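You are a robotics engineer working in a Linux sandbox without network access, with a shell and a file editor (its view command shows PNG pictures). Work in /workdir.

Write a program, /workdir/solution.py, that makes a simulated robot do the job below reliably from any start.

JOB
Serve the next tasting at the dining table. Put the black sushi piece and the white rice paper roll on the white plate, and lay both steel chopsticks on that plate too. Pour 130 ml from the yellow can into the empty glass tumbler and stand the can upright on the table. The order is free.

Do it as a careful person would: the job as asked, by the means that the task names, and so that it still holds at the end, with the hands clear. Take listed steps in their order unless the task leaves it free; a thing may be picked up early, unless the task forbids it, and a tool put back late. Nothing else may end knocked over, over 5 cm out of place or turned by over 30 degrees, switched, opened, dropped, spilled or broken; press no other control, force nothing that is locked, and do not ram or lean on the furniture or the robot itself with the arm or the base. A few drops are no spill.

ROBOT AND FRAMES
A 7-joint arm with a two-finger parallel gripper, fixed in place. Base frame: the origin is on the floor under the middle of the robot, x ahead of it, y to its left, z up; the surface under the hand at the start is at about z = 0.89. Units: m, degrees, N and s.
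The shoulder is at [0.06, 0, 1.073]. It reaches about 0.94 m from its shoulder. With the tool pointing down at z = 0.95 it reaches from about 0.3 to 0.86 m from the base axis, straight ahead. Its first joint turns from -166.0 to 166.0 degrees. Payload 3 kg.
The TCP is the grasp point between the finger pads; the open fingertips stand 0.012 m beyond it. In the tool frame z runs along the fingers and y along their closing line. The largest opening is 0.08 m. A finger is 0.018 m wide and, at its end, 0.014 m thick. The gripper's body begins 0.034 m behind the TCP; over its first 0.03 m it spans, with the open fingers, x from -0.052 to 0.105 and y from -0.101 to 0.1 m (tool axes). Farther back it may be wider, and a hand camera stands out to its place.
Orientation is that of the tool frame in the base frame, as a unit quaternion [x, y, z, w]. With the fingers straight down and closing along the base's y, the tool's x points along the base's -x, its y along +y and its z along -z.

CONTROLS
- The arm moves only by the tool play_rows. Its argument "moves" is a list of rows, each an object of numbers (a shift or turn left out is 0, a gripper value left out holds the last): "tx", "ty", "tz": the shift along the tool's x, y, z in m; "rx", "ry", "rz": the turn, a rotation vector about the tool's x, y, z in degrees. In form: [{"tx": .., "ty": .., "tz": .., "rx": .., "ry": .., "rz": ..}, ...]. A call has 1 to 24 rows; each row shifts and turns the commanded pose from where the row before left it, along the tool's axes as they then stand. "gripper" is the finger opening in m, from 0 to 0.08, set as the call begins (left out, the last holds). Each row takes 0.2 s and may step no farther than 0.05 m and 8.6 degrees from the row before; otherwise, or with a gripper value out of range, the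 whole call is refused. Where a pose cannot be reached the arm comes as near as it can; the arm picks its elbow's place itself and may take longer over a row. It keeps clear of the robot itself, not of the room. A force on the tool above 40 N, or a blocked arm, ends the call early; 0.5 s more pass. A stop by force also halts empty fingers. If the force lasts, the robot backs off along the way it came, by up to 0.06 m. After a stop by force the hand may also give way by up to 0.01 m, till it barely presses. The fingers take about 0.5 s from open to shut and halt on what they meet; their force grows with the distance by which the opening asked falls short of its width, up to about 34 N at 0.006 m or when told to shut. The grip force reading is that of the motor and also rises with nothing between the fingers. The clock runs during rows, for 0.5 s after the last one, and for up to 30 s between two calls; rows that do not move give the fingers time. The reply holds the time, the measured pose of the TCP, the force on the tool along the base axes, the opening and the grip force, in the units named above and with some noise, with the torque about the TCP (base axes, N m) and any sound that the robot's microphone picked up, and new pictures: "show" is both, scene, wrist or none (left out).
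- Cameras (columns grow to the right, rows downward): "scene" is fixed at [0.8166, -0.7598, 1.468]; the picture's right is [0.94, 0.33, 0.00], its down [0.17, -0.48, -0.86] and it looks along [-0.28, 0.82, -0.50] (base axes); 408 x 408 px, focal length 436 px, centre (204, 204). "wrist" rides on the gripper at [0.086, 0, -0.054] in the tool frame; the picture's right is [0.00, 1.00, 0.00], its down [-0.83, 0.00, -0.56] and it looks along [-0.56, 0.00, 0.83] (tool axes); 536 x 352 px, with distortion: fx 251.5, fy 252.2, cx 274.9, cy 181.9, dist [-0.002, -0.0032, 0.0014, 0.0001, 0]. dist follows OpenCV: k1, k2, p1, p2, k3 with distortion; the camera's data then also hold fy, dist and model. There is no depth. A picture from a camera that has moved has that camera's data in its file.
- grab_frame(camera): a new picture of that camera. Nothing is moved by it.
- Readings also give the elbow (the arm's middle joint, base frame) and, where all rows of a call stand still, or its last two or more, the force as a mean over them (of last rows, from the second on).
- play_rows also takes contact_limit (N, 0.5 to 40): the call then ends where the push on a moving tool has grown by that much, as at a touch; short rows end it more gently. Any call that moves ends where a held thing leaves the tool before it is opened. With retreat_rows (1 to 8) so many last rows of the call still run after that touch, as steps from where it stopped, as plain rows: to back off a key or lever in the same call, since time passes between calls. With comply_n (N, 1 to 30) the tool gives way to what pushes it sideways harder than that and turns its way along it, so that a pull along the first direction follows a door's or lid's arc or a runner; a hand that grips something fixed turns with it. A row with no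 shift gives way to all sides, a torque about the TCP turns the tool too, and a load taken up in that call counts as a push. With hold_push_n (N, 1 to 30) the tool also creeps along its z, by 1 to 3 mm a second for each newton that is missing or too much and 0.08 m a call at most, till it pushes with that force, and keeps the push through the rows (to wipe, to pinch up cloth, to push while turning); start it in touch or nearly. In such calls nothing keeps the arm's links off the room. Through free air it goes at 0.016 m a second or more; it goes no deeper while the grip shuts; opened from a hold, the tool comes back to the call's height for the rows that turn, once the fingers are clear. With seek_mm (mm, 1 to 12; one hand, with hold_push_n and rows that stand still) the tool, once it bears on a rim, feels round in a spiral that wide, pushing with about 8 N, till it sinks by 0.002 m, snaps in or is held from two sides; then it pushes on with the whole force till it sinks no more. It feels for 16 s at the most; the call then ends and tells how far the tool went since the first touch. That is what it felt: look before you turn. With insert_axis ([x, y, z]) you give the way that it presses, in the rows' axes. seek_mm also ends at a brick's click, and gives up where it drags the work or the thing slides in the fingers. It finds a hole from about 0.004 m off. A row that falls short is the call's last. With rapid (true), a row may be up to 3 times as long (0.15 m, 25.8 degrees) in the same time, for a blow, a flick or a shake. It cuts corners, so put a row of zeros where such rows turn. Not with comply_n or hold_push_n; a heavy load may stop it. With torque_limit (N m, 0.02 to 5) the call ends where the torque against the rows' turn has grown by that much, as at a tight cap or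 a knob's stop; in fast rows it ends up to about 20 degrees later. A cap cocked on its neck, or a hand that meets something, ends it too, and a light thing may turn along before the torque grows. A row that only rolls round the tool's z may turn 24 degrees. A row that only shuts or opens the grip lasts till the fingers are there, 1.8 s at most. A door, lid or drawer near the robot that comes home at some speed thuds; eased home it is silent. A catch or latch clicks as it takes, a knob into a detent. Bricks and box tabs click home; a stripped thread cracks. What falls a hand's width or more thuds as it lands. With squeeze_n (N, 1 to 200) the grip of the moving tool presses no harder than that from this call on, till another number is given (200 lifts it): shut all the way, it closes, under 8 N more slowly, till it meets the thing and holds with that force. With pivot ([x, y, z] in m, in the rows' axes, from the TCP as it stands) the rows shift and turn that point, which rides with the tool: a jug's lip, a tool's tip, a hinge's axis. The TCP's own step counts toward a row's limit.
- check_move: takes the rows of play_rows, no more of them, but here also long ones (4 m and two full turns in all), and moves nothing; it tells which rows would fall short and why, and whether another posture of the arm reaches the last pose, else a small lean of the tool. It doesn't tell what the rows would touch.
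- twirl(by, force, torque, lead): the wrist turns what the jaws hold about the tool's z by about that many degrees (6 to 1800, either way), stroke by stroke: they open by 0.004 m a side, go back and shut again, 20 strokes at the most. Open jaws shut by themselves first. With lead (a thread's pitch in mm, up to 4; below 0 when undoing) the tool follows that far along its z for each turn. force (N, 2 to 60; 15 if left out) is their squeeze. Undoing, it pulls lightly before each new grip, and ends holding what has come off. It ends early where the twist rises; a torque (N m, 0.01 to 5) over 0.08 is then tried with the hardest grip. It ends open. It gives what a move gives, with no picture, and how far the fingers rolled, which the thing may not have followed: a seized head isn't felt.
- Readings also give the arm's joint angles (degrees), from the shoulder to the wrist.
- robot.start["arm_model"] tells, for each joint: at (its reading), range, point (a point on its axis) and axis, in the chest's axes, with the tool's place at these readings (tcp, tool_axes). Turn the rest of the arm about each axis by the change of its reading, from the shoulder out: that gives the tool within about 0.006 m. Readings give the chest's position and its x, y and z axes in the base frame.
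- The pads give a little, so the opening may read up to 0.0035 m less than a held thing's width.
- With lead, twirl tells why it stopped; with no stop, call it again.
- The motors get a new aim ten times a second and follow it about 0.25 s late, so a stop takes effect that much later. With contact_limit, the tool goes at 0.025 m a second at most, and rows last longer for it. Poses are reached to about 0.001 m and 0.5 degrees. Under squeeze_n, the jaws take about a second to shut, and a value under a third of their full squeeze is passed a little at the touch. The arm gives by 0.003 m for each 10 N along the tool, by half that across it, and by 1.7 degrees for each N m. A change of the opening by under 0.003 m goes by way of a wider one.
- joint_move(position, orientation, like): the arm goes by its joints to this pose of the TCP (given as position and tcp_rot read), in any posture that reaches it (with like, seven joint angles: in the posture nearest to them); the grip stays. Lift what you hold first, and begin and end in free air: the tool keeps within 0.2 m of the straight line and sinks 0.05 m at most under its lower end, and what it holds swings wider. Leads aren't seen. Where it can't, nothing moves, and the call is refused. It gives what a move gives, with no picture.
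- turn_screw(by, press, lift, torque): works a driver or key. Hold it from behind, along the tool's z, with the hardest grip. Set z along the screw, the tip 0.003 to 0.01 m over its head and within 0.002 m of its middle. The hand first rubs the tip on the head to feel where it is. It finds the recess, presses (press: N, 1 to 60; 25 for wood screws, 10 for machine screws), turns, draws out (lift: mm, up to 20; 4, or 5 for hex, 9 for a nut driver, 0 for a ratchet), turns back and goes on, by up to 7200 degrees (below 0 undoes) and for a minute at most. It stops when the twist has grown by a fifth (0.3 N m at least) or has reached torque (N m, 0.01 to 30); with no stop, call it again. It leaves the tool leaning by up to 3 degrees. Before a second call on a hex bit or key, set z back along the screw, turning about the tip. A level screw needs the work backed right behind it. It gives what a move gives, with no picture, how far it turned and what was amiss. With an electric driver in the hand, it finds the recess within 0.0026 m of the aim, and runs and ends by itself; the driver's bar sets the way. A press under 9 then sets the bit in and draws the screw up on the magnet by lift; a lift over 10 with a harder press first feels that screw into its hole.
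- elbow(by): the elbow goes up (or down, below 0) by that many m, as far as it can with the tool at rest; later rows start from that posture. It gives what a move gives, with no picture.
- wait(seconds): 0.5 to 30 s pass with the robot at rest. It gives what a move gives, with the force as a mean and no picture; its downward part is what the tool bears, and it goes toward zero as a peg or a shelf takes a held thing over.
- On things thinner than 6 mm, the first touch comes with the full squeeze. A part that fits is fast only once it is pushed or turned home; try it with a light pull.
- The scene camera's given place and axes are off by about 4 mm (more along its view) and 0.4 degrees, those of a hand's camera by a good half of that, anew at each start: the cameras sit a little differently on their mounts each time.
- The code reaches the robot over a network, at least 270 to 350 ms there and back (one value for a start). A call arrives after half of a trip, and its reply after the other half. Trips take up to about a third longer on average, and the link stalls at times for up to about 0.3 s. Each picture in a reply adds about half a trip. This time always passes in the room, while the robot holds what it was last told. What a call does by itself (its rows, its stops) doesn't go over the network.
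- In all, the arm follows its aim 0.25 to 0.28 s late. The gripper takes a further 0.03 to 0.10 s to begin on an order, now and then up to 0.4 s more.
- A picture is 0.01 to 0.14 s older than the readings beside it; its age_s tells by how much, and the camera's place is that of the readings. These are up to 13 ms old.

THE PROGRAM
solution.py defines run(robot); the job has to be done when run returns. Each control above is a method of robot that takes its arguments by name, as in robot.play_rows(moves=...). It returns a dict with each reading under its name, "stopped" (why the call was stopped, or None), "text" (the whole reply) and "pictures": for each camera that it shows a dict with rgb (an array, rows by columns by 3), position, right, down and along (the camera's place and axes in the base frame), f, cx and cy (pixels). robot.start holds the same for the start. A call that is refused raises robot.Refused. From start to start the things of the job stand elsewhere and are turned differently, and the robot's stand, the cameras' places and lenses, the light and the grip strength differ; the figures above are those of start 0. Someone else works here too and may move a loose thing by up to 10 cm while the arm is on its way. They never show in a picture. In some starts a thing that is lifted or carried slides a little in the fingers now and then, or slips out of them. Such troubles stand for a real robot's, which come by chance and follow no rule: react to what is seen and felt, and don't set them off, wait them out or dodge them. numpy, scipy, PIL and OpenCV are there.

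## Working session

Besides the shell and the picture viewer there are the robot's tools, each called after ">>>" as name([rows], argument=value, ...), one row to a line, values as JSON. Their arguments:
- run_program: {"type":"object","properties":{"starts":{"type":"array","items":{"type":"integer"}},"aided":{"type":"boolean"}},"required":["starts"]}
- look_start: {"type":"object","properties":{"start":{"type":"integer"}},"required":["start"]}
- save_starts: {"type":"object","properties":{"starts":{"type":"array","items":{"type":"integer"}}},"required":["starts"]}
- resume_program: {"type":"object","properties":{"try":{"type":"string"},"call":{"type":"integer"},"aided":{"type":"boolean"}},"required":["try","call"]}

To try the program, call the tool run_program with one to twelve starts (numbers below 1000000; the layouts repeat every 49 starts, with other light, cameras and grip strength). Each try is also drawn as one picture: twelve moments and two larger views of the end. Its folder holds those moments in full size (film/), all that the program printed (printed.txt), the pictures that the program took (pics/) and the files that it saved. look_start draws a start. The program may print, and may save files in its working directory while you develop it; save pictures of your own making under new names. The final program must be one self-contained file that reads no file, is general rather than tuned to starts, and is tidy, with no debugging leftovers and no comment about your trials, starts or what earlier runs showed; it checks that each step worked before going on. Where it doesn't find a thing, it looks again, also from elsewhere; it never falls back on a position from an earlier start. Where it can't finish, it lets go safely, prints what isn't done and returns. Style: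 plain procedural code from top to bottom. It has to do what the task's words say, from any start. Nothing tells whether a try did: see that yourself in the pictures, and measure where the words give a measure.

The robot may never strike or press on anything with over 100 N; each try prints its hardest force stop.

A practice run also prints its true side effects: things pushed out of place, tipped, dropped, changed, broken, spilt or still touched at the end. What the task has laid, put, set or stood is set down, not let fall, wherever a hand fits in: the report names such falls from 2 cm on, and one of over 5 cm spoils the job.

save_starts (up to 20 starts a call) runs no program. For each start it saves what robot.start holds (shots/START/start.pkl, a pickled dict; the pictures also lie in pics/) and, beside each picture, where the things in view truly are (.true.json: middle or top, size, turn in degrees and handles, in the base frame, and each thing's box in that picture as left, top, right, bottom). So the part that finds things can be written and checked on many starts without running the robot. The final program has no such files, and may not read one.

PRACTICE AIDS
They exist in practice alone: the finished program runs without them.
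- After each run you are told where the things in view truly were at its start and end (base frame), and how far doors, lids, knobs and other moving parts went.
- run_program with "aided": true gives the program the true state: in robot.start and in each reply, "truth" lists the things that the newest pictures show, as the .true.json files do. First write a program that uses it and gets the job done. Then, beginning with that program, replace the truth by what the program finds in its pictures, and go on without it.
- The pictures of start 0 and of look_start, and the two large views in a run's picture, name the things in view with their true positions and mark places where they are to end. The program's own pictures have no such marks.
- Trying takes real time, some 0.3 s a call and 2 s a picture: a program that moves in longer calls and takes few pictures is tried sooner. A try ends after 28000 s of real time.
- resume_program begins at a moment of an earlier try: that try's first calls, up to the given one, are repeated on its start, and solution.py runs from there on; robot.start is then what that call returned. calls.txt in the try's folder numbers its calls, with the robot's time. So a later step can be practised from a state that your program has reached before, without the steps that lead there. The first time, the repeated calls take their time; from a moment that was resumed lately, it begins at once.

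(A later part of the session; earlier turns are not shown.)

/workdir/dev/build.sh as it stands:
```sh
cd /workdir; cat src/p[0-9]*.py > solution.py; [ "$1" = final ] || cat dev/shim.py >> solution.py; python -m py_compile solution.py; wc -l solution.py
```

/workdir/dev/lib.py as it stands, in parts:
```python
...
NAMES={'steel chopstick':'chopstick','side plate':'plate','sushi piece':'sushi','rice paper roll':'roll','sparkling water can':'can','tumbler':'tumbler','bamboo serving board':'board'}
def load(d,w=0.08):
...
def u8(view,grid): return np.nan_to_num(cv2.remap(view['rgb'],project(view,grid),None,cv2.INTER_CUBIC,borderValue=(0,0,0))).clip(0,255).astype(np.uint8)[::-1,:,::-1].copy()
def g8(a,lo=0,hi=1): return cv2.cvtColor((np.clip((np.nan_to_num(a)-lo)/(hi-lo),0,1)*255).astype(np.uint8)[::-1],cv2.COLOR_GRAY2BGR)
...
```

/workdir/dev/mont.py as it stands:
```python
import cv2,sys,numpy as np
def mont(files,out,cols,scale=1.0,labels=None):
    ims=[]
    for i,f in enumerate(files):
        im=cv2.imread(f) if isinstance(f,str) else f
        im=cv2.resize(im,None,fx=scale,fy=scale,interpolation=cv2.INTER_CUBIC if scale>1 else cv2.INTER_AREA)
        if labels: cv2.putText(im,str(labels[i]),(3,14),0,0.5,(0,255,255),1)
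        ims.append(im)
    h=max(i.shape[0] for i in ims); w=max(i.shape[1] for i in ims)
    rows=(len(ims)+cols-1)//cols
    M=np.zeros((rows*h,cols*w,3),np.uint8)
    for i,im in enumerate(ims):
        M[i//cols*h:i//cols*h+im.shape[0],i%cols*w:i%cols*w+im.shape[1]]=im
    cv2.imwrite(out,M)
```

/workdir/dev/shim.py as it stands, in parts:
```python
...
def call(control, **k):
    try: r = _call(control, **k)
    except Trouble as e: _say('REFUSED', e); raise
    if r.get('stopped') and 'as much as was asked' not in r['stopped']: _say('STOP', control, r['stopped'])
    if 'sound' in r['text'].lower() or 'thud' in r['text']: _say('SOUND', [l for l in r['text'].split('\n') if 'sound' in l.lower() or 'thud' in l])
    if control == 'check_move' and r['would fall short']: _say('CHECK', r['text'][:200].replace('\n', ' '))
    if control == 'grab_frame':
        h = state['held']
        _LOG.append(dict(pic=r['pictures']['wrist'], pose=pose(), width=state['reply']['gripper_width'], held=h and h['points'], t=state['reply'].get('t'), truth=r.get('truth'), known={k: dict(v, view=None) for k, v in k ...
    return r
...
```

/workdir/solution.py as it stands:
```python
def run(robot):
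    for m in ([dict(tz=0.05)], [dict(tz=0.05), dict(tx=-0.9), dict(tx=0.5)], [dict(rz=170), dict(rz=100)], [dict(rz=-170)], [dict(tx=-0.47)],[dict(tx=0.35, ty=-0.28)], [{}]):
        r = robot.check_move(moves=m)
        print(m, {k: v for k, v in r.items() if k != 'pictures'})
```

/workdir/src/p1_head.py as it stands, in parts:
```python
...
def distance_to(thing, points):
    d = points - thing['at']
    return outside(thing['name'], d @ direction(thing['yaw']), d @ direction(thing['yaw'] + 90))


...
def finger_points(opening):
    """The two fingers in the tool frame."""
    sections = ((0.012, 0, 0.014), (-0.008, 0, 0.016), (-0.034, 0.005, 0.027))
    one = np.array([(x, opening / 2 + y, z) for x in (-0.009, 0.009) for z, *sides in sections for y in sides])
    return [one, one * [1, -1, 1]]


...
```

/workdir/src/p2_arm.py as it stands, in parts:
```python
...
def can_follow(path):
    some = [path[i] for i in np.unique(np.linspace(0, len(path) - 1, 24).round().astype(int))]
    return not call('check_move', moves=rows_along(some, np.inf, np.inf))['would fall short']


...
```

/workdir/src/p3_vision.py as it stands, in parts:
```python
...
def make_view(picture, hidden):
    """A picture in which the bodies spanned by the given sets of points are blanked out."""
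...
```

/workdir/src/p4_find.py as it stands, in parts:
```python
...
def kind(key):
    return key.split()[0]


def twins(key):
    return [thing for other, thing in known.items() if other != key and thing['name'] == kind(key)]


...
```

```bash
cd /workdir; sed "s/, 'truth'.*//" runs/011_start0/printed.txt | cut -c1-420; sed -i "s/    return not call('check_move', moves=rows_along(some, np.inf, np.inf))\['would fall short'\]/    return 'would fall short' not in call('check_move', moves=rows_along(some, np.inf, np.inf))/" src/p2_arm.py; sed -i "s/and r\['would fall short'\]:/and 'would fall short' in r:/" dev/shim.py; bash dev/build.sh
```

```text
[{'tz': 0.05}] {'stopped': None, 'text': 'every row is in reach', 'every row is in reach': ''
[{'tz': 0.05}, {'tx': -0.9}, {'tx': 0.5}] {'stopped': None, 'text': 'would fall short: row 2, 3 (row 2: the arm is stretched; short by 0.541 m and 0.0 degrees; no clear posture reaches the last pose from here; it does with the tool turned by [21.0, -21.0, 0.0] degrees about the base axes)', 'would fall short': 'row 2, 3 (row 2: the arm is stretched; short by 0.541 m and 0.0 degrees; no clear posture reaches the last 
[{'rz': 170}, {'rz': 100}] {'stopped': None, 'text': "would fall short: row 1, 2 (row 1: the arm would meet the robot's body; short by 0.0 m and 60.0 degrees; another posture of the arm reaches the last pose)", 'would fall short': "row 1, 2 (row 1: the arm would meet the robot's body; short by 0.0 m and 60.0 degrees; another posture of the arm reaches the last pose)"
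[{'rz': -170}] {'stopped': None, 'text': 'every row is in reach', 'every row is in reach': ''
[{'tx': -0.47}] {'stopped': None, 'text': 'would fall short: row 1 (row 1: the arm is stretched; short by 0.142 m and 0.0 degrees; no clear posture reaches the last pose from here)', 'would fall short': 'row 1 (row 1: the arm is stretched; short by 0.142 m and 0.0 degrees; no clear posture reaches the last pose from here)'
[{'tx': 0.35, 'ty': -0.28}] {'stopped': None, 'text': 'every row is in reach', 'every row is in reach': ''
[{}] {'stopped': None, 'text': 'every row is in reach', 'every row is in reach': ''
1193 solution.py
```

>>> run_program(starts=[0,2], aided=true)

```text
start 0: the program ran to its end; ended at 1242 s after 423 calls; force stops 0; side effects: none; picture: runs/012_start0/film.png
truly, at the start (base frame, m): steel chopstick middle [0.653, -0.121, 0.893], turned -135.0 degrees; side plate middle [0.375, 0.103, 0.9], turned -51.0 degrees; steel chopstick middle [0.738, -0.213, 0.893], turned -21.0 degrees; sushi piece middle [0.692, 0.149, 0.958]; rice paper roll middle [0.794, 0.274, 0.966]; sparkling water can middle [0.501, 0.562, 0.95], turned -130.0 degrees; tumbler middle [0.165, 0.487, 0.936], turned 109.0 degrees; pickled cabbage bit middle [0.547, 0.267, 0.95], turned -45.0 degrees; ring pull middle [0.495, 0.555, 1.012], turned to 16.0 degrees (shut 0.0, open 80.0); pickled cabbage bit middle [0.595, 0.212, 0.949], turned -45.0 degrees; teaspoon middle [0.385, 0.428, 0.897], turned 51.0 degrees; courgette lasagne middle [0.632, 0.422, 0.963]; nut cheese crumb middle [0.659, 0.336, 0.951], turned -45.0 degrees; steel fork middle [0.602, 0.492, 0.955], turned 34.0 degrees; brown paper liner middle [0.653, 0.418, 0.945]
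truly, at the end (base frame, m): steel chopstick middle [0.425, 0.141, 0.913], turned -57.0 degrees; side plate middle [0.375, 0.103, 0.9], turned -52.0 degrees; steel chopstick middle [0.407, 0.121, 0.913], turned -57.0 degrees; sushi piece middle [0.381, 0.042, 0.911]; rice paper roll middle [0.794, 0.274, 0.966]; sparkling water can middle [0.078, 0.379, 0.95], turned -169.0 degrees; tumbler middle [0.165, 0.487, 0.936], turned 109.0 degrees; pickled cabbage bit middle [0.765, 0.222, 0.951], turned -45.0 degrees; nut cheese crumb middle [0.722, 0.348, 0.949], turned -45.0 degrees; chocolate cookie sandwich middle [0.854, 0.207, 0.965]; nut cheese crumb middle [0.711, 0.357, 0.949], turned -45.0 degrees; nut cheese crumb middle [0.695, 0.338, 0.948], turned -45.0 degrees; bamboo serving board middle [0.703, 0.302, 0.917], turned -40.0 degrees; nut cheese crumb middle [0.734, 0.394, 0.95], turned -45.0 degrees; nut cheese crumb middle [0.706, 0.381, 0.949], turned -45.0 degrees; nut cheese crumb middle [0.659, 0.336, 0.951], turned -45.0 degrees
truly, parts that move: ring pull turns from 0 (shut) to 80 (open) degrees: 16 at the start, 16 to 16 on the way, 16 at the end; dessert takeaway box left flap turns from 0 (shut) to 100 (open) degrees: 88 at the start, 88 to 88 on the way, 88 at the end; dessert takeaway box front flap turns from 0 (shut) to 100 (open) degrees: 100 at the start, 100 to 100 on the way, 100 at the end; dessert takeaway box back flap turns from 0 (shut) to 100 (open) degrees: 86 at the start, 86 to 86 on the way, 86 at the end; dessert takeaway box right flap turns from 0 (shut) to 100 (open) degrees: 104 at the start, 104 to 104 on the way, 104 at the end; lasagne takeaway box left flap turns from 0 (shut) to 100 (open) degrees: 90 at the start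, 90 to 90 on the way, 90 at the end
Trouble: the roll is not where it was.
Trouble: the roll is not where it was.
Trouble: the roll is not where it was.
Trouble: the roll is not where it was.
Trouble: the roll is not where it was.
Trouble: the roll is not where it was.
Trouble: the roll is not where it was.
Trouble: the roll is not where it was.
Trouble: the roll is not where it was.
Trouble: the roll is not where it was.
Not done: putting roll on the plate (the roll is not where it was).
Poured 129 ml by weight.

start 2: the program ran to its end; ended at 1920 s after 429 calls; force stops 0; side effects: none; picture: runs/012_start2/film.png
truly, at the start (base frame, m): steel chopstick middle [0.301, -0.453, 0.893], turned -89.0 degrees; side plate middle [0.363, -0.165, 0.9], turned -115.0 degrees; steel chopstick middle [0.345, -0.679, 0.893], turned -57.0 degrees; sushi piece middle [0.645, -0.384, 0.958]; rice paper roll middle [0.805, -0.368, 0.966]; sparkling water can middle [0.83, 0.035, 0.95], turned -163.0 degrees; tumbler middle [0.324, 0.064, 0.936], turned -18.0 degrees; pickled cabbage bit middle [0.626, -0.198, 0.95], turned -90.0 degrees; pickled cabbage bit middle [0.62, -0.271, 0.949], turned -90.0 degrees
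truly, at the end (base frame, m): steel chopstick middle [0.427, -0.153, 0.913], turned -74.0 degrees; side plate middle [0.363, -0.165, 0.9], turned -116.0 degrees; steel chopstick middle [0.399, -0.158, 0.913], turned -74.0 degrees; sushi piece middle [0.356, -0.224, 0.911]; rice paper roll middle [0.34, -0.149, 0.918]; sparkling water can middle [0.384, 0.184, 0.95], turned 126.0 degrees; tumbler middle [0.33, 0.056, 0.936], turned -25.0 degrees; ring pull middle [0.378, 0.191, 1.012], turned to 15.9 degrees (shut 0.0, open 80.0); pickled cabbage bit middle [0.62, -0.271, 0.949], turned -90.0 degrees; pickled cabbage bit middle [0.629, -0.289, 0.948], turned -90.0 degrees; teaspoon middle [0.625, 0.03, 0.897], turned 6.0 degrees; courgette lasagne middle [0.796, -0.149, 0.963]; brown paper liner middle [0.807, -0.166, 0.945]; bamboo serving board middle [0.76, -0.283, 0.917], turned -85.0 degrees
truly, parts that move: ring pull turns from 0 (shut) to 80 (open) degrees: 16 at the start, 15.8 to 16 on the way, 15.9 at the end; dessert takeaway box left flap turns from 0 (shut) to 100 (open) degrees: 88 at the start, 88 to 88 on the way, 88 at the end; dessert takeaway box front flap turns from 0 (shut) to 100 (open) degrees: 100 at the start, 100 to 100 on the way, 100 at the end; dessert takeaway box right flap turns from 0 (shut) to 100 (open) degrees: 104 at the start, 104 to 104 on the way, 104 at the end; dessert takeaway box back flap turns from 0 (shut) to 100 (open) degrees: 86 at the start, 86 to 86 on the way, 86 at the end; lasagne takeaway box front flap turns from 0 (shut) to 100 (open) degrees: 84 at the start, 84 to 84 on the way, 84 at the end; lasagne takeaway box left flap turns from 0 (shut) to 100 (open) degrees: 90 at the start, 90 to 90 on the way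, 90 at the end
Trouble: the can gives no more.
Poured 132 ml by weight.
```

```bash
cd /workdir; grep -v "see_plate \[1v n10\]" runs/012_start0/log.txt | cut -c1-170 | sed -n '10,125p'
```

```text
  71.0    see_plate [2v n12] plate [0.3751 0.1025] yaw 0 sc 0.68
  71.0 locate plate -> plate [0.3751 0.1025] yaw 0 sc 0.68 [0.4702 0.1631 1.1155] 0.08
  71.0 choose_layout -> 303.0287319567794 [0.4702 0.1631 1.1155] 0.08
  78.5    see_chopstick [2v n14] chopstick [ 0.6536 -0.1188] yaw 45 sc 0.83
  78.5 locate chopstick 1 -> chopstick 1 [ 0.6536 -0.1188] yaw 45 sc 0.83 [ 0.5701 -0.0788  1.1197] 0.08
  78.5 serving_grasps 107 ([0.654, -0.119, 0.904], 90, 56, 0.0)
  90.7    see_chopstick [1v n15] chopstick [ 0.6654 -0.1067] yaw 45 sc 0.71
 105.8 lower_to_touch 0.902 0.02 2 -> None [ 0.6536 -0.1171  0.9024] 0.0301
 112.9 pick chopstick 1 [ 0.6536 -0.1188] yaw 45 sc 0.83 <107> -> None [ 0.6523 -0.1176  0.9206] 0.0033
 119.1 carry <2> -> 0 [0.4248 0.1351 0.944 ] 0.0033
 119.1    see_plate [1v n16] plate [0.3728 0.1097] yaw 0 sc 0.24
 122.8 carry <2> -> 0 [0.4232 0.1434 0.9438] 0.0033
 122.8    see_plate [1v n17] plate [0.3727 0.1096] yaw 0 sc 0.25
 129.3 lower_to_touch 0.9234999999999999 0.016 1.5 -> None [0.4239 0.1425 0.9234] 0.0033
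 144.3    see_chopstick [2v n19] chopstick [0.4249 0.1449] yaw 124 sc 0.52
 144.3 locate chopstick 1 -> chopstick 1 [0.4249 0.1449] yaw 124 sc 0.52 [0.4815 0.2148 1.1196] 0.0796
 144.3 serve chopstick 1 -> None [0.4815 0.2148 1.1196] 0.0796
 155.6    see_plate [2v n21] plate [0.375  0.1022] yaw 0 sc 0.66
 155.6 locate plate -> plate [0.375  0.1022] yaw 0 sc 0.66 [0.4581 0.0362 1.1157] 0.0796
 165.7    see_chopstick [2v n23] chopstick [ 0.7368 -0.2126] yaw 159 sc 0.75
 165.7 locate chopstick 2 -> chopstick 2 [ 0.7368 -0.2126] yaw 159 sc 0.75 [ 0.765  -0.1212  1.1195] 0.0796
 165.7 serving_grasps 80 ([0.737, -0.213, 0.904], 90, -3, 0.0)
 177.8    see_chopstick [1v n24] chopstick [ 0.7443 -0.2148] yaw 159 sc 0.68
 192.9 lower_to_touch 0.902 0.02 2 -> None [ 0.7379 -0.2115  0.9025] 0.0298
 199.2 pick chopstick 2 [ 0.7368 -0.2126] yaw 159 sc 0.75 <80> -> None [ 0.7378 -0.2114  0.9212] 0.0033
 208.0 carry <2> -> 0 [0.4064 0.1223 0.9476] 0.0033
 208.0    see_plate [1v n25] plate [0.3791 0.1014] yaw 0 sc 0.19
 214.7 lower_to_touch 0.9232999999999999 0.016 1.5 -> None [0.4063 0.1223 0.9234] 0.0033
 229.3    see_chopstick [2v n27] chopstick [0.408  0.1238] yaw 123 sc 0.57
 229.3 locate chopstick 2 -> chopstick 2 [0.408  0.1238] yaw 123 sc 0.57 [0.496  0.151  1.1195] 0.0795
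 229.3 serve chopstick 2 -> None [0.496  0.151  1.1195] 0.0795
 241.0    see_plate [2v n29] plate [0.3749 0.1021] yaw 0 sc 0.64
 241.0 locate plate -> plate [0.3749 0.1021] yaw 0 sc 0.64 [ 0.4097 -0.0058  1.1157] 0.0795
 249.0    see_sushi [2v n31] sushi [0.6906 0.1511] yaw 100 sc 1.15
 249.0 locate sushi -> sushi [0.6906 0.1511] yaw 100 sc 1.15 [0.7094 0.2229 1.1231] 0.0795
 249.0 serving_grasps 50 ([0.691, 0.151, 0.966], 80, 87, 0.75)
 255.2    see_sushi [1v n32] sushi [0.6881 0.1521] yaw 100 sc 1.04
 272.2 pick sushi [0.6906 0.1511] yaw 100 sc 1.15 <50> -> None [0.69   0.1506 0.9853] 0.0223
 278.4 carry <2> -> 0 [0.3825 0.0418 0.953 ] 0.0223
 278.4    see_plate [1v n33] plate [0.375  0.1018] yaw 0 sc 0.34
 285.3 lower_to_touch 0.9198000000000001 0.016 1.5 -> None [0.3824 0.0413 0.9207] 0.0223
 299.9    see_sushi [2v n35] sushi [0.3784 0.0442] yaw 130 sc 1.15
 299.9 locate sushi -> sushi [0.3784 0.0442] yaw 130 sc 1.15 [0.4438 0.0887 1.123 ] 0.0799
 299.9 serve sushi -> None [0.4438 0.0887 1.123 ] 0.0799
 308.4    see_plate [2v n37] plate [0.3749 0.1021] yaw 0 sc 0.64
 308.4 locate plate -> plate [0.3749 0.1021] yaw 0 sc 0.64 [0.4579 0.0262 1.1161] 0.0799
 318.1    see_roll [2v n39] roll [0.7936 0.2744] yaw 35 sc 1.22
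 318.1 locate roll -> roll [0.7936 0.2744] yaw 35 sc 1.22 [0.7556 0.333  1.1235] 0.0799
 318.1 serving_grasps 93 ([0.794, 0.274, 0.97], 82, 14, 1.11)
 326.2    see_roll [1v n40] roll [0.8129 0.3032] yaw 140 sc 0.98
 326.2 TROUBLE in check_unmoved the roll is not where it was [0.788  0.283  1.0344] 0.0799
 337.1    see_plate [2v n42] plate [0.3749 0.1022] yaw 0 sc 0.64
 337.1 locate plate -> plate [0.3749 0.1022] yaw 0 sc 0.64 [ 0.4096 -0.0052  1.1155] 0.0799
 347.3    see_roll [2v n44] roll [0.7935 0.2743] yaw 35 sc 1.22
 347.3 locate roll -> roll [0.7935 0.2743] yaw 35 sc 1.22 [0.7518 0.3325 1.1231] 0.0799
 347.3 serving_grasps 93 ([0.793, 0.274, 0.97], 82, 14, 1.11)
 355.2    see_roll [1v n45] roll [0.8129 0.3029] yaw 140 sc 0.98
 355.2 TROUBLE in check_unmoved the roll is not where it was [0.7882 0.2811 1.0343] 0.0799
 366.5    see_plate [2v n47] plate [0.375  0.1021] yaw 0 sc 0.64
 366.5 locate plate -> plate [0.375  0.1021] yaw 0 sc 0.64 [ 0.4095 -0.0056  1.1162] 0.0799
 376.6    see_roll [2v n49] roll [0.7934 0.2742] yaw 35 sc 1.22
 376.6 locate roll -> roll [0.7934 0.2742] yaw 35 sc 1.22 [0.7517 0.3326 1.1236] 0.0799
 376.6 serving_grasps 93 ([0.793, 0.274, 0.97], 82, 14, 1.11)
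 384.7    see_roll [1v n50] roll [0.8128 0.3028] yaw 140 sc 0.99
 384.7 TROUBLE in check_unmoved the roll is not where it was [0.7884 0.2827 1.0357] 0.0799
 395.8    see_plate [2v n52] plate [0.375  0.1021] yaw 0 sc 0.64
 395.8 locate plate -> plate [0.375  0.1021] yaw 0 sc 0.64 [ 0.4103 -0.0059  1.1158] 0.0799
 405.9    see_roll [2v n54] roll [0.7934 0.2741] yaw 35 sc 1.22
 405.9 locate roll -> roll [0.7934 0.2741] yaw 35 sc 1.22 [0.7515 0.3325 1.1243] 0.0799
 405.9 serving_grasps 93 ([0.793, 0.274, 0.97], 82, 15, 1.11)
 414.0    see_roll [1v n55] roll [0.8127 0.3026] yaw 140 sc 0.98
 414.0 TROUBLE in check_unmoved the roll is not where it was [0.788  0.2813 1.0339] 0.0799
 425.2    see_plate [2v n57] plate [0.375 0.102] yaw 0 sc 0.64
 425.2 locate plate -> plate [0.375 0.102] yaw 0 sc 0.64 [ 0.4098 -0.0053  1.1163] 0.0799
 435.3    see_roll [2v n59] roll [0.7934 0.274 ] yaw 35 sc 1.22
 435.3 locate roll -> roll [0.7934 0.274 ] yaw 35 sc 1.22 [0.7516 0.3319 1.1232] 0.0799
 435.3 serving_grasps 93 ([0.793, 0.274, 0.97], 82, 15, 1.11)
 443.3    see_roll [1v n60] roll [0.814  0.3026] yaw 140 sc 0.98
 443.3 TROUBLE in check_unmoved the roll is not where it was [0.7886 0.2822 1.0329] 0.0799
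 453.9    see_tumbler [2v n62] tumbler [0.1642 0.4876] yaw 0 sc 0.73
 453.9 locate tumbler -> tumbler [0.1642 0.4876] yaw 0 sc 0.73 [0.1126 0.5674 1.116 ] 0.0799
 453.9 possible_pours -> <135> [0.1126 0.5674 1.116 ] 0.0799
 462.6    see_can [2v n64] can [0.5003 0.5618] yaw 0 sc 0.36
 462.6 locate can -> can [0.5003 0.5618] yaw 0 sc 0.36 open 48 [0.4316 0.4763 1.1102] 0.0799
 462.6 can_grasps 77 ([0.496, 0.562, 0.988], 45, 127, -0.21)
 470.4    see_can [1v n65] can [0.4998 0.5616] yaw 0 sc 0.34
 483.4 pick can [0.5003 0.5618] yaw 0 sc 0.36 open 48 <77> -> None [0.4971 0.5606 1.0054] 0.0633
 493.1 carry <22> <22> -> 0 [0.0796 0.4855 1.1003] 0.0633
 493.1    see_slide [13v n67] [ 0.  0. -0.]
 493.1    see_tumbler [1v n68] tumbler [0.1635 0.4881] yaw 0 sc 0.52
 591.7 weigh (90,) -2.4 0.0 tilt 48.0
 591.7    see_tumbler [1v n69] tumbler [0.1638 0.4886] yaw 0 sc 0.71
 603.0 weigh (3,) -2.37 3.1 tilt 62.0
 611.8 weigh (8,) -2.5 -10.2 tilt 62.0
 618.1 weigh (3,) -2.36 4.1 tilt 66.0
 627.0 weigh (8,) -2.42 -2.0 tilt 66.0
 633.4 weigh (3,) -2.3 10.2 tilt 70.0
 642.2 weigh (8,) -2.33 7.1 tilt 70.0
 648.6 weigh (3,) -2.18 22.4 tilt 74.0
 657.4 weigh (8,) -2.2 20.4 tilt 74.0
 663.8 weigh (3,) -1.97 43.8 tilt 78.0
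 672.6 weigh (8,) -1.81 60.1 tilt 78.0
 679.0 weigh (3,) -1.57 84.6 tilt 82.0
 687.9 weigh (8,) -1.53 88.7 tilt 82.0
 718.8 weigh (30,) -1.61 80.5 tilt 82.0
 725.1 weigh (3,) -1.23 119.3 tilt 86.0
 734.0 weigh (8,) -1.19 123.3 tilt 86.0
 764.9 weigh (30,) -1.25 117.2 tilt 86.0
 770.4 weigh (3,) -1.23 119.3 tilt 87.2
 779.3 weigh (8,) -1.16 126.4 tilt 87.2
 810.2 weigh (30,) -1.21 121.3 tilt 87.2
 871.9 weigh (60,) -1.17 125.4 tilt 87.2
 877.0 weigh (3,) -1.14 128.4 tilt 87.8
 885.8 weigh (8,) -1.12 130.5 tilt 87.8
 916.7 weigh (30,) -1.14 128.4 tilt 87.8
 978.4 weigh (60,) -1.135 129.0 tilt 87.8
```

```bash
cd /workdir; grep -v "see_plate \[1v n10\]" runs/012_start2/log.txt | cut -c1-170 | sed -n '50,220p'
```

```text
 276.8 lower_to_touch 0.9151000000000001 0.016 1.5 -> None [ 0.3544 -0.2223  0.9152] 0.0218
 291.1    see_sushi [2v n35] sushi [ 0.3536 -0.2207] yaw 100 sc 1.24
 291.1 locate sushi -> sushi [ 0.3536 -0.2207] yaw 100 sc 1.24 [ 0.4252 -0.1991  1.1234] 0.0801
 291.1 serve sushi -> None [ 0.4252 -0.1991  1.1234] 0.0801
 298.8    see_plate [2v n37] plate [ 0.3634 -0.1657] yaw 0 sc 0.70
 298.8 locate plate -> plate [ 0.3634 -0.1657] yaw 0 sc 0.70 [ 0.3957 -0.2732  1.1155] 0.0801
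 309.1    see_roll [2v n39] roll [ 0.8057 -0.3676] yaw 170 sc 1.24
 309.1 locate roll -> roll [ 0.8057 -0.3676] yaw 170 sc 1.24 [ 0.7995 -0.294   1.1235] 0.0801
 309.1 serving_grasps 61 ([0.794, -0.366, 0.97], 80, 196, 2.21)
 317.1    see_roll [1v n40] roll [ 0.804  -0.3671] yaw 170 sc 1.22
 331.1 pick roll [ 0.8057 -0.3676] yaw 170 sc 1.24 <61> -> None [ 0.7943 -0.3662  0.9873] 0.0467
 347.3 carry <2> -> 0 [ 0.3419 -0.1589  0.9739] 0.0464
 347.3    see_plate [1v n41] plate [ 0.3637 -0.1641] yaw 0 sc 0.45
 355.5 lower_to_touch 0.9223000000000002 0.016 1.5 -> None [ 0.3419 -0.1594  0.9215] 0.0465
 369.6    see_roll [2v n43] roll [ 0.3376 -0.1392] yaw 120 sc 0.76
 369.6 locate roll -> roll [ 0.3376 -0.1392] yaw 120 sc 0.76 [ 0.4113 -0.1243  1.123 ] 0.0796
 369.6 serve roll -> None [ 0.4113 -0.1243  1.123 ] 0.0796
 378.1    see_tumbler [2v n45] tumbler [0.3247 0.0637] yaw 0 sc 0.69
 378.1 locate tumbler -> tumbler [0.3247 0.0637] yaw 0 sc 0.69 [ 0.3475 -0.0282  1.1159] 0.0796
 378.1 possible_pours -> <39> [ 0.3475 -0.0282  1.1159] 0.0796
 388.2    see_can [2v n47] can [0.8304 0.0347] yaw 0 sc 0.41
 388.2 locate can -> can [0.8304 0.0347] yaw 0 sc 0.41 open 18 [0.7973 0.1407 1.111 ] 0.0796
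 388.2 can_grasps 67 ([0.827, 0.037, 0.988], 45, 150, -0.15)
 394.2    see_can [1v n48] can [0.8304 0.0348] yaw 0 sc 0.34
 406.8 pick can [0.8304 0.0347] yaw 0 sc 0.41 open 18 <67> -> None [0.8265 0.0367 1.006 ] 0.0644
 416.5 carry <8> <8> -> 0 [0.2851 0.1404 1.0982] 0.0644
 416.5    see_slide [13v n50] [ 0.  0. -0.]
 416.5    see_tumbler [1v n51] tumbler [0.325  0.0644] yaw 0 sc 0.54
 514.9 weigh (90,) -2.41 0.0 tilt 48.0
 514.9    see_tumbler [1v n52] tumbler [0.325  0.0643] yaw 0 sc 0.61
 526.0 weigh (3,) -2.39 2.0 tilt 62.0
 534.9 weigh (8,) -2.37 4.1 tilt 62.0
 541.1 weigh (3,) -2.43 -2.0 tilt 66.0
 550.0 weigh (8,) -2.38 3.1 tilt 66.0
 556.2 weigh (3,) -2.33 8.2 tilt 70.0
 565.1 weigh (8,) -2.37 4.1 tilt 70.0
 571.3 weigh (3,) -2.32 9.2 tilt 74.0
 580.1 weigh (8,) -2.39 2.0 tilt 74.0
 586.4 weigh (3,) -2.42 -1.0 tilt 78.0
 595.2 weigh (8,) -2.48 -7.1 tilt 78.0
 601.5 weigh (3,) -2.38 3.1 tilt 82.0
 610.3 weigh (8,) -2.4 1.0 tilt 82.0
 616.6 weigh (3,) -2.33 8.2 tilt 86.0
 625.5 weigh (8,) -2.29 12.2 tilt 86.0
 631.7 weigh (3,) -2.05 36.7 tilt 90.0
 640.5 weigh (8,) -1.92 49.9 tilt 90.0
 646.8 weigh (3,) -1.71 71.4 tilt 94.0
 655.6 weigh (8,) -1.7 72.4 tilt 94.0
 661.7 weigh (3,) -1.29 114.2 tilt 97.0
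 670.5 weigh (8,) -1.46 96.8 tilt 97.0
 701.3 weigh (30,) -1.37 106.0 tilt 97.0
 709.8 TROUBLE in serve_drink the can gives no more [0.287  0.1402 1.0955] 0.0631
 715.1 carry <201> -> 0 [0.3889 0.199  1.0082] 0.0631
 721.7 lower_to_touch 0.9882999999999998 0.026 1.5 -> None [0.389  0.1989 0.9882] 0.0631
 730.3 stand_can -> None [0.4042 0.2464 1.1003] 0.0803
 737.0    see_tumbler [2v n54] tumbler [0.3314 0.0557] yaw 0 sc 0.67
 737.0 locate tumbler -> tumbler [0.3314 0.0557] yaw 0 sc 0.67 [ 0.3899 -0.0042  1.1156] 0.0803
 737.0 possible_pours -> <41> [ 0.3899 -0.0042  1.1156] 0.0803
 743.3    see_can [2v n56] can [0.3718 0.135 ] yaw 0 sc 0.23
 743.3    see_can [1v n56] can [0.3736 0.1356] yaw 0 sc 0.24
 743.3    see_can [1v n56] can [0.3691 0.1353] yaw 0 sc 0.39
 752.1    see_can [2v n58] can [0.3685 0.1347] yaw 0 sc 0.41
 752.1 locate can -> can [0.3685 0.1347] yaw 0 sc 0.41 open 300 [0.357  0.0248 1.1101] 0.0803
 752.1 can_grasps 99 ([0.37, 0.139, 0.988], 45, 52, 0.14)
 758.9    see_can [1v n59] can [0.3684 0.1352] yaw 0 sc 0.29
 771.5 pick can [0.3685 0.1347] yaw 0 sc 0.41 open 300 <99> -> None [0.3694 0.1388 1.0064] 0.0636
 776.4 carry <14> <14> -> 0 [0.2955 0.1333 1.1008] 0.0636
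 776.4    see_slide [13v n61] [ 0.  0. -0.]
 776.4    see_tumbler [1v n62] tumbler [0.331  0.0557] yaw 0 sc 0.53
 844.0 weigh (60,) -1.43 99.9 tilt 48.0
 844.0    see_tumbler [1v n63] tumbler [0.3314 0.056 ] yaw 0 sc 0.65
 850.5 weigh (3,) -1.33 110.1 tilt 50.8
 859.3 weigh (8,) -1.42 100.9 tilt 50.8
 890.1 weigh (30,) -1.41 101.9 tilt 50.8
 896.0 weigh (3,) -1.55 87.7 tilt 53.5
 904.8 weigh (8,) -1.45 97.9 tilt 53.5
 935.7 weigh (30,) -1.44 98.9 tilt 53.5
 941.5 weigh (3,) -1.49 93.8 tilt 56.4
 950.3 weigh (8,) -1.32 111.1 tilt 56.4
 981.1 weigh (30,) -1.38 105.0 tilt 56.4
 986.8 weigh (3,) -1.46 96.8 tilt 58.8
 995.6 weigh (8,) -1.46 96.8 tilt 58.8
1026.4 weigh (30,) -1.43 99.9 tilt 58.8
1032.3 weigh (3,) -1.35 108.1 tilt 61.6
1041.1 weigh (8,) -1.44 98.9 tilt 61.6
1071.9 weigh (30,) -1.45 97.9 tilt 61.6
1078.0 weigh (3,) -1.46 96.8 tilt 64.6
1086.8 weigh (8,) -1.45 97.9 tilt 64.6
1117.6 weigh (30,) -1.39 104.0 tilt 64.6
1123.5 weigh (3,) -1.4 103.0 tilt 67.1
1132.3 weigh (8,) -1.4 103.0 tilt 67.1
1163.2 weigh (30,) -1.38 105.0 tilt 67.1
1168.8 weigh (3,) -1.35 108.1 tilt 69.4
1177.6 weigh (8,) -1.36 107.0 tilt 69.4
1208.5 weigh (30,) -1.41 101.9 tilt 69.4
1214.3 weigh (3,) -1.3 113.1 tilt 72.1
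1223.1 weigh (8,) -1.46 96.8 tilt 72.1
1254.0 weigh (30,) -1.42 100.9 tilt 72.1
1259.8 weigh (3,) -1.32 111.1 tilt 74.8
1268.6 weigh (8,) -1.44 98.9 tilt 74.8
1299.5 weigh (30,) -1.45 97.9 tilt 74.8
1305.5 weigh (3,) -1.54 88.7 tilt 77.8
1314.3 weigh (8,) -1.49 93.8 tilt 77.8
1345.2 weigh (30,) -1.4 103.0 tilt 77.8
1351.0 weigh (3,) -1.63 79.5 tilt 80.4
1359.9 weigh (8,) -1.43 99.9 tilt 80.4
1390.7 weigh (30,) -1.38 105.0 tilt 80.4
1396.4 weigh (3,) -1.29 114.2 tilt 82.7
1405.2 weigh (8,) -1.47 95.8 tilt 82.7
1436.0 weigh (30,) -1.39 104.0 tilt 82.7
1441.9 weigh (3,) -1.41 101.9 tilt 85.2
1450.7 weigh (8,) -1.4 103.0 tilt 85.2
1481.5 weigh (30,) -1.4 103.0 tilt 85.2
1487.4 weigh (3,) -1.18 125.4 tilt 87.7
1496.2 weigh (8,) -1.26 117.2 tilt 87.7
1527.0 weigh (30,) -1.16 127.4 tilt 87.7
1588.7 weigh (60,) -1.235 119.8 tilt 87.7
1594.0 weigh (3,) -1.26 117.2 tilt 88.4
1602.8 weigh (8,) -1.13 130.5 tilt 88.4
1633.6 weigh (30,) -1.2 123.3 tilt 88.4
1695.3 weigh (60,) -1.15 128.4 tilt 88.4
1700.3 weigh (3,) -1.12 131.5 tilt 88.7
1709.1 weigh (8,) -1.13 130.5 tilt 88.7
1740.0 weigh (30,) -1.09 134.6 tilt 88.7
1801.6 weigh (60,) -1.13 130.5 tilt 88.7
1814.7 carry <211> -> 0 [0.3883 0.1988 1.0085] 0.0632
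1820.5 lower_to_touch 0.9884000000000001 0.026 1.5 -> None [0.3876 0.1976 0.9921] 0.0632
1829.2 stand_can -> None [0.3994 0.2462 1.1   ] 0.08
1829.2 serve_drink -> None [0.3994 0.2462 1.1   ] 0.08
1833.4    see_can [2v n65] can [0.3856 0.1839] yaw 0 sc 0.26
1833.4 locate can -> can [0.3856 0.1839] yaw 0 sc 0.26 open 306 [0.4972 0.195  1.1109] 0.08
1842.9    see_plate [2v n67] plate [ 0.3635 -0.1658] yaw 0 sc 0.70
1842.9 locate plate -> plate [ 0.3635 -0.1658] yaw 0 sc 0.70 [ 0.3662 -0.2788  1.1158] 0.08
1848.1    see_chopstick [2v n69] chopstick [ 0.4293 -0.1532] yaw 105 sc 0.50
1848.1    see_chopstick [1v n69] chopstick [ 0.4292 -0.1545] yaw 105 sc 0.52
1848.1    see_chopstick [1v n69] chopstick [ 0.4296 -0.1519] yaw 105 sc 0.48
1869.8    see_chopstick [2v n71] chopstick [ 0.4279 -0.1513] yaw 107 sc 0.52
1869.8 locate chopstick 1 -> chopstick 1 [ 0.4279 -0.1513] yaw 107 sc 0.52 [ 0.3449 -0.1891  1.1201] 0.08
1869.8 serve chopstick 1 -> None [ 0.3449 -0.1891  1.1201] 0.08
1881.5    see_plate [2v n73] plate [ 0.3634 -0.1656] yaw 0 sc 0.71
1881.5 locate plate -> plate [ 0.3634 -0.1656] yaw 0 sc 0.71 [ 0.4225 -0.2619  1.1158] 0.08
1886.6    see_chopstick [2v n75] chopstick [ 0.4008 -0.1578] yaw 107 sc 0.60
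1886.6 locate chopstick 2 -> chopstick 2 [ 0.4008 -0.1578] yaw 107 sc 0.60 [ 0.4862 -0.1246  1.1194] 0.08
1886.6 serve chopstick 2 -> None [ 0.4862 -0.1246  1.1194] 0.08
1897.6    see_plate [2v n77] plate [ 0.3635 -0.1657] yaw 0 sc 0.70
1897.6 locate plate -> plate [ 0.3635 -0.1657] yaw 0 sc 0.70 [ 0.395  -0.2744  1.1155] 0.08
1902.9    see_sushi [2v n79] sushi [ 0.3537 -0.2206] yaw 100 sc 1.23
1902.9 locate sushi -> sushi [ 0.3537 -0.2206] yaw 100 sc 1.23 [ 0.424  -0.1913  1.1233] 0.08
1902.9 serve sushi -> None [ 0.424  -0.1913  1.1233] 0.08
1911.0    see_plate [2v n81] plate [ 0.3635 -0.1657] yaw 0 sc 0.70
1911.0 locate plate -> plate [ 0.3635 -0.1657] yaw 0 sc 0.70 [ 0.3958 -0.2741  1.1156] 0.08
1916.2    see_roll [2v n83] roll [ 0.3375 -0.1392] yaw 120 sc 0.78
1916.2 locate roll -> roll [ 0.3375 -0.1392] yaw 120 sc 0.78 [ 0.4009 -0.0974  1.123 ] 0.08
1916.2 serve roll -> None [ 0.4009 -0.0974  1.123 ] 0.08
```

View /workdir/runs/012_start2/film.png

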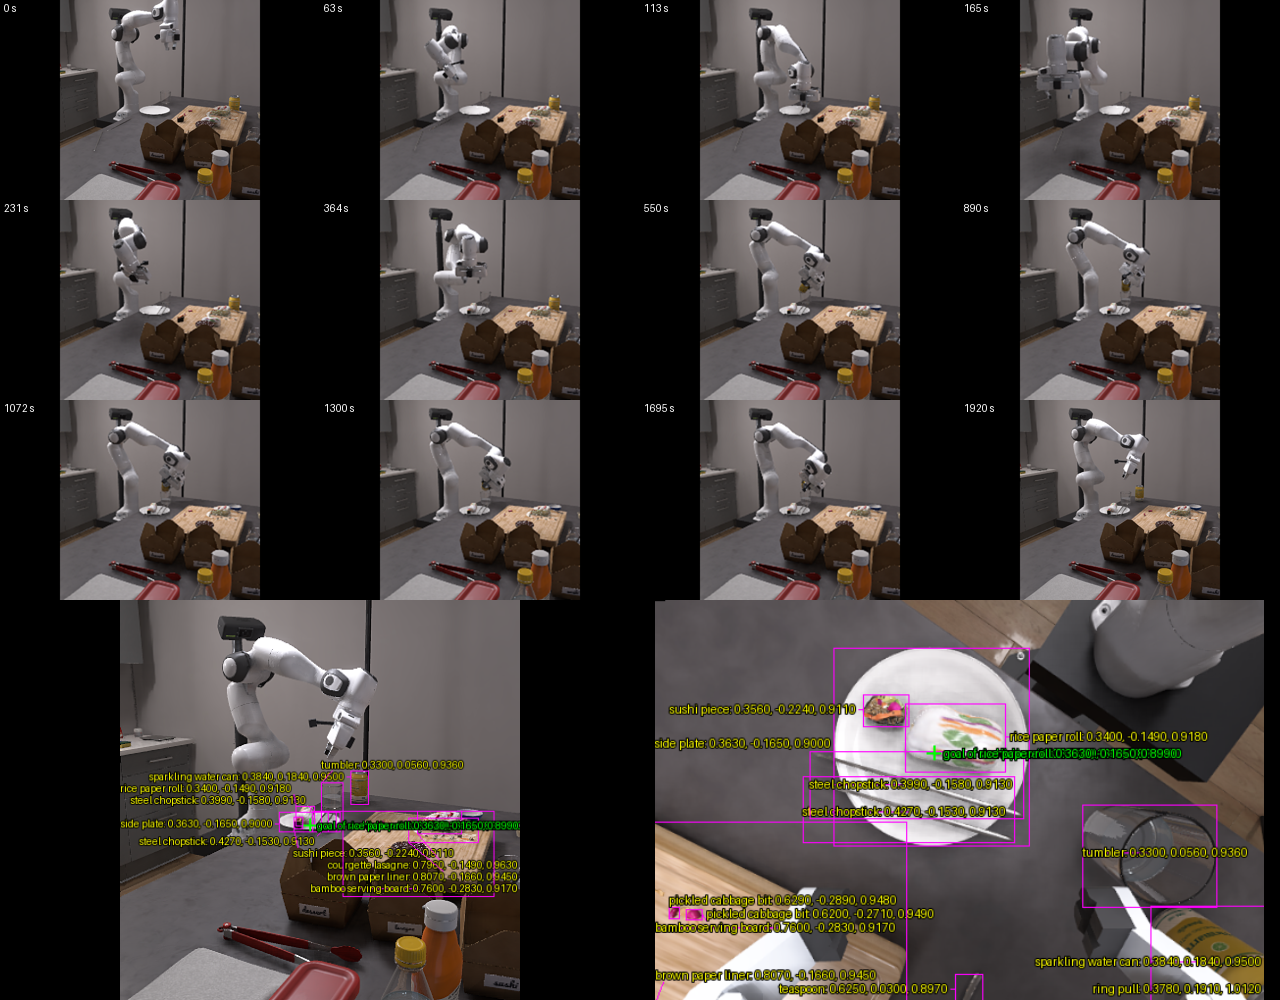

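```bash
cd /workdir; cat > dev/pics.py <<'E'
import sys,pickle,cv2,glob
sys.path.insert(0,'/workdir/dev')
from mont import mont
ims=[];lab=[]
for a in sys.argv[3:]:
    d,ns=a.split(':'); D=pickle.load(open(f'/workdir/runs/{d}/dev.pkl','rb'))
    for n in ns.split(','):
        ims.append(D['log'][int(n)]['pic']['rgb'][:,:,::-1].copy()); lab.append(f"{d[-7:]} n{n} t{D['log'][int(n)]['t']:.0f}")
mont(ims,'/workdir/dev/m1.png',int(sys.argv[1]),float(sys.argv[2]),lab)
E
python dev/pics.py 3 0.85 012_start2:49,50,52,53,55,60,63 012_start0:69,40; grep -n "weigh\|pour\|stand\|carry" runs/012_start0/log.txt | tail -4; ls runs/012_start2/film
```

```text
135: 916.7 weigh (30,) -1.14 128.4 tilt 87.8
136: 978.4 weigh (60,) -1.135 129.0 tilt 87.8
137: 991.8 carry <198> -> 0 [0.0697 0.3868 1.0081] 0.0632
139:1007.2 stand_can -> None [0.0328 0.4175 1.0994] 0.0797
00_0s.png
01_63s.png
02_113s.png
03_165s.png
04_231s.png
05_364s.png
06_550s.png
07_890s.png
08_1072s.png
09_1300s.png
10_1695s.png
11_1920s.png
```

View /workdir/dev/m1.png

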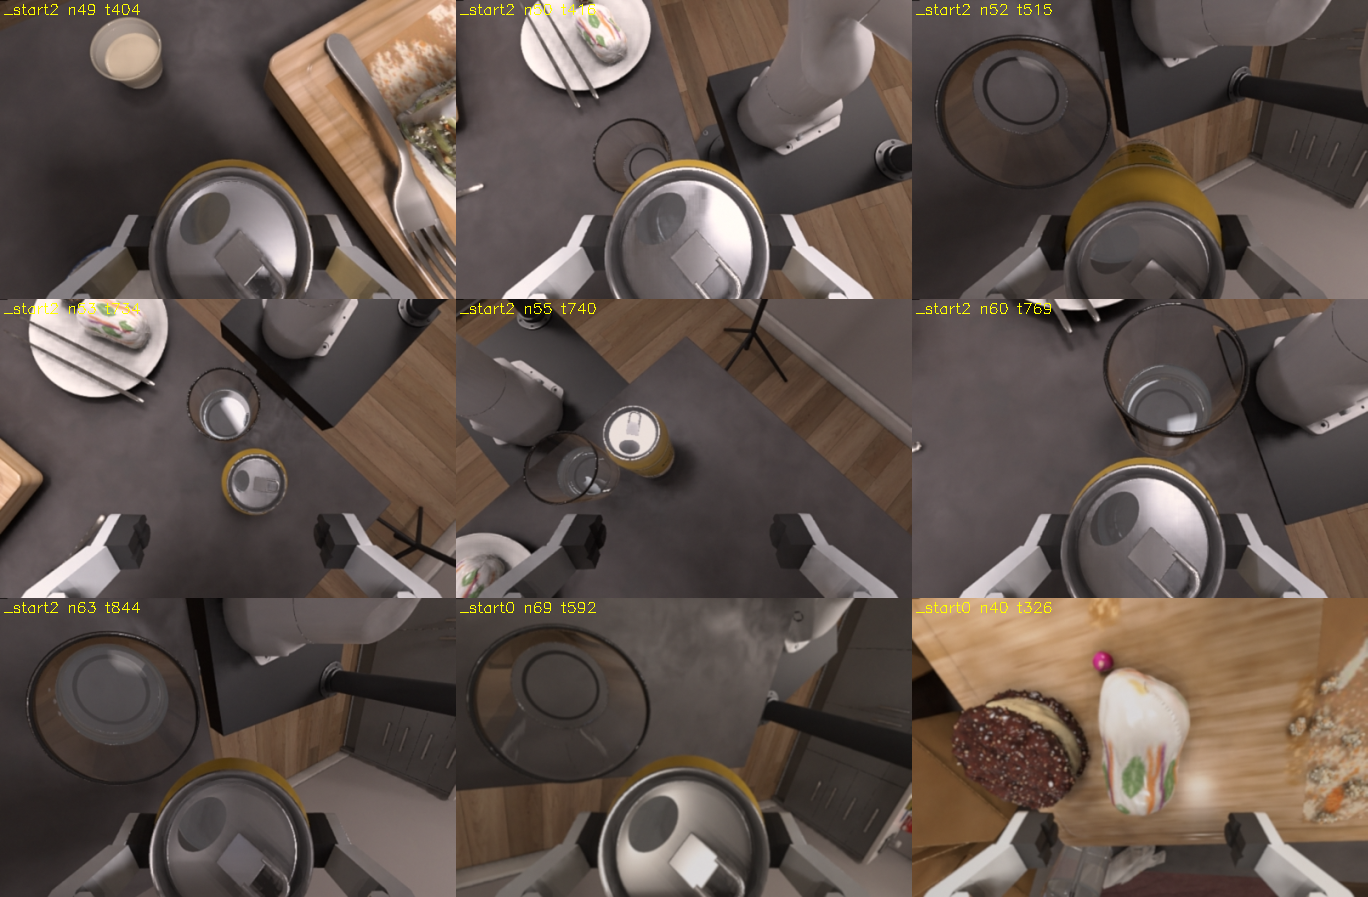

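```bash
cd /workdir; cat >> dev/lib.py <<'E'
def dload(d):
    D=pickle.load(open(f'/workdir/runs/{d}/dev.pkl' if '/' not in d else d+'/dev.pkl','rb'))
    state.update({k:D[k] for k in D if k!='log' and D[k] is not None}); return D['log']
def dview(L,n):
    e=L[n]; p,R=e['pose']; known.clear(); known.update({k:dict(v) for k,v in e['known'].items()})
    hid=finger_points(e['width'])+([e['held']] if e['held'] is not None else [])
    return make_view(e['pic'],[p+f@R.T for f in hid])
def dtruth(L,n,name):
    return [t for t in L[n]['truth'] or [] if NAMES.get(t['name'],t['name'])==name]
def spy():
    global match
    if not hasattr(spy,'m'): spy.m=match
    def m(name,grid,allowed,bands,yaws=(0,)):
        spy.grid=grid; spy.bands=bands; return spy.m(name,grid,allowed,bands,yaws)
    match=m
def panel(v,r,size=220,half=None):
    g=spy.grid; im=u8(v,g); d=distance_to(r,g)[::-1]; st=g[0,1,0]-g[0,0,0]
    out=[im]+[g8(spy.bands[0][0],0,1)]
    for o in out: o[abs(d)<st*.5]=(0,255,0)
    return [cv2.resize(o,(size,size),interpolation=cv2.INTER_AREA) for o in out]
E
cat > dev/t_a.py <<'E'
exec(open('/workdir/dev/lib.py').read()); spy()
ims=[];lab=[]
for d,ns,key,rad in [('012_start0',[40],'roll',.04),('012_start2',[40],'roll',.04),('012_start2',[42,43],'roll',.04),('012_start2',[68,69],'chopstick 1',.04),('012_start2',[64,65],'can',.03),('012_start0',[16],'plate',.03)]:
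    L=dload(d); V=[dview(L,n) for n in ns]
    r=SEE[kind(key)](V,known[key]['at'],rad,twins(key)); ims+=panel(V[-1],r,330); lab+=[f"{key} {r['score']:.2f}",'']
mont(ims,'/workdir/dev/m1.png',4,1,lab)
E
python dev/t_a.py; grep -h -i "squeeze\|grip force" runs/00[467]*/solution.py | sort | uniq -c | head; grep -il "broke\|dent" runs/*/*.txt | head
```

```text
      8         r=call('play_rows',moves=[{}],gripper=0.0,squeeze_n=sq); say('shut',rd(r)); g=pose()[0]
      8         r=call('play_rows',moves=[{}],gripper=min(0.08,r['gripper_width']+0.011),squeeze_n=200); say('open',rd(r))
```

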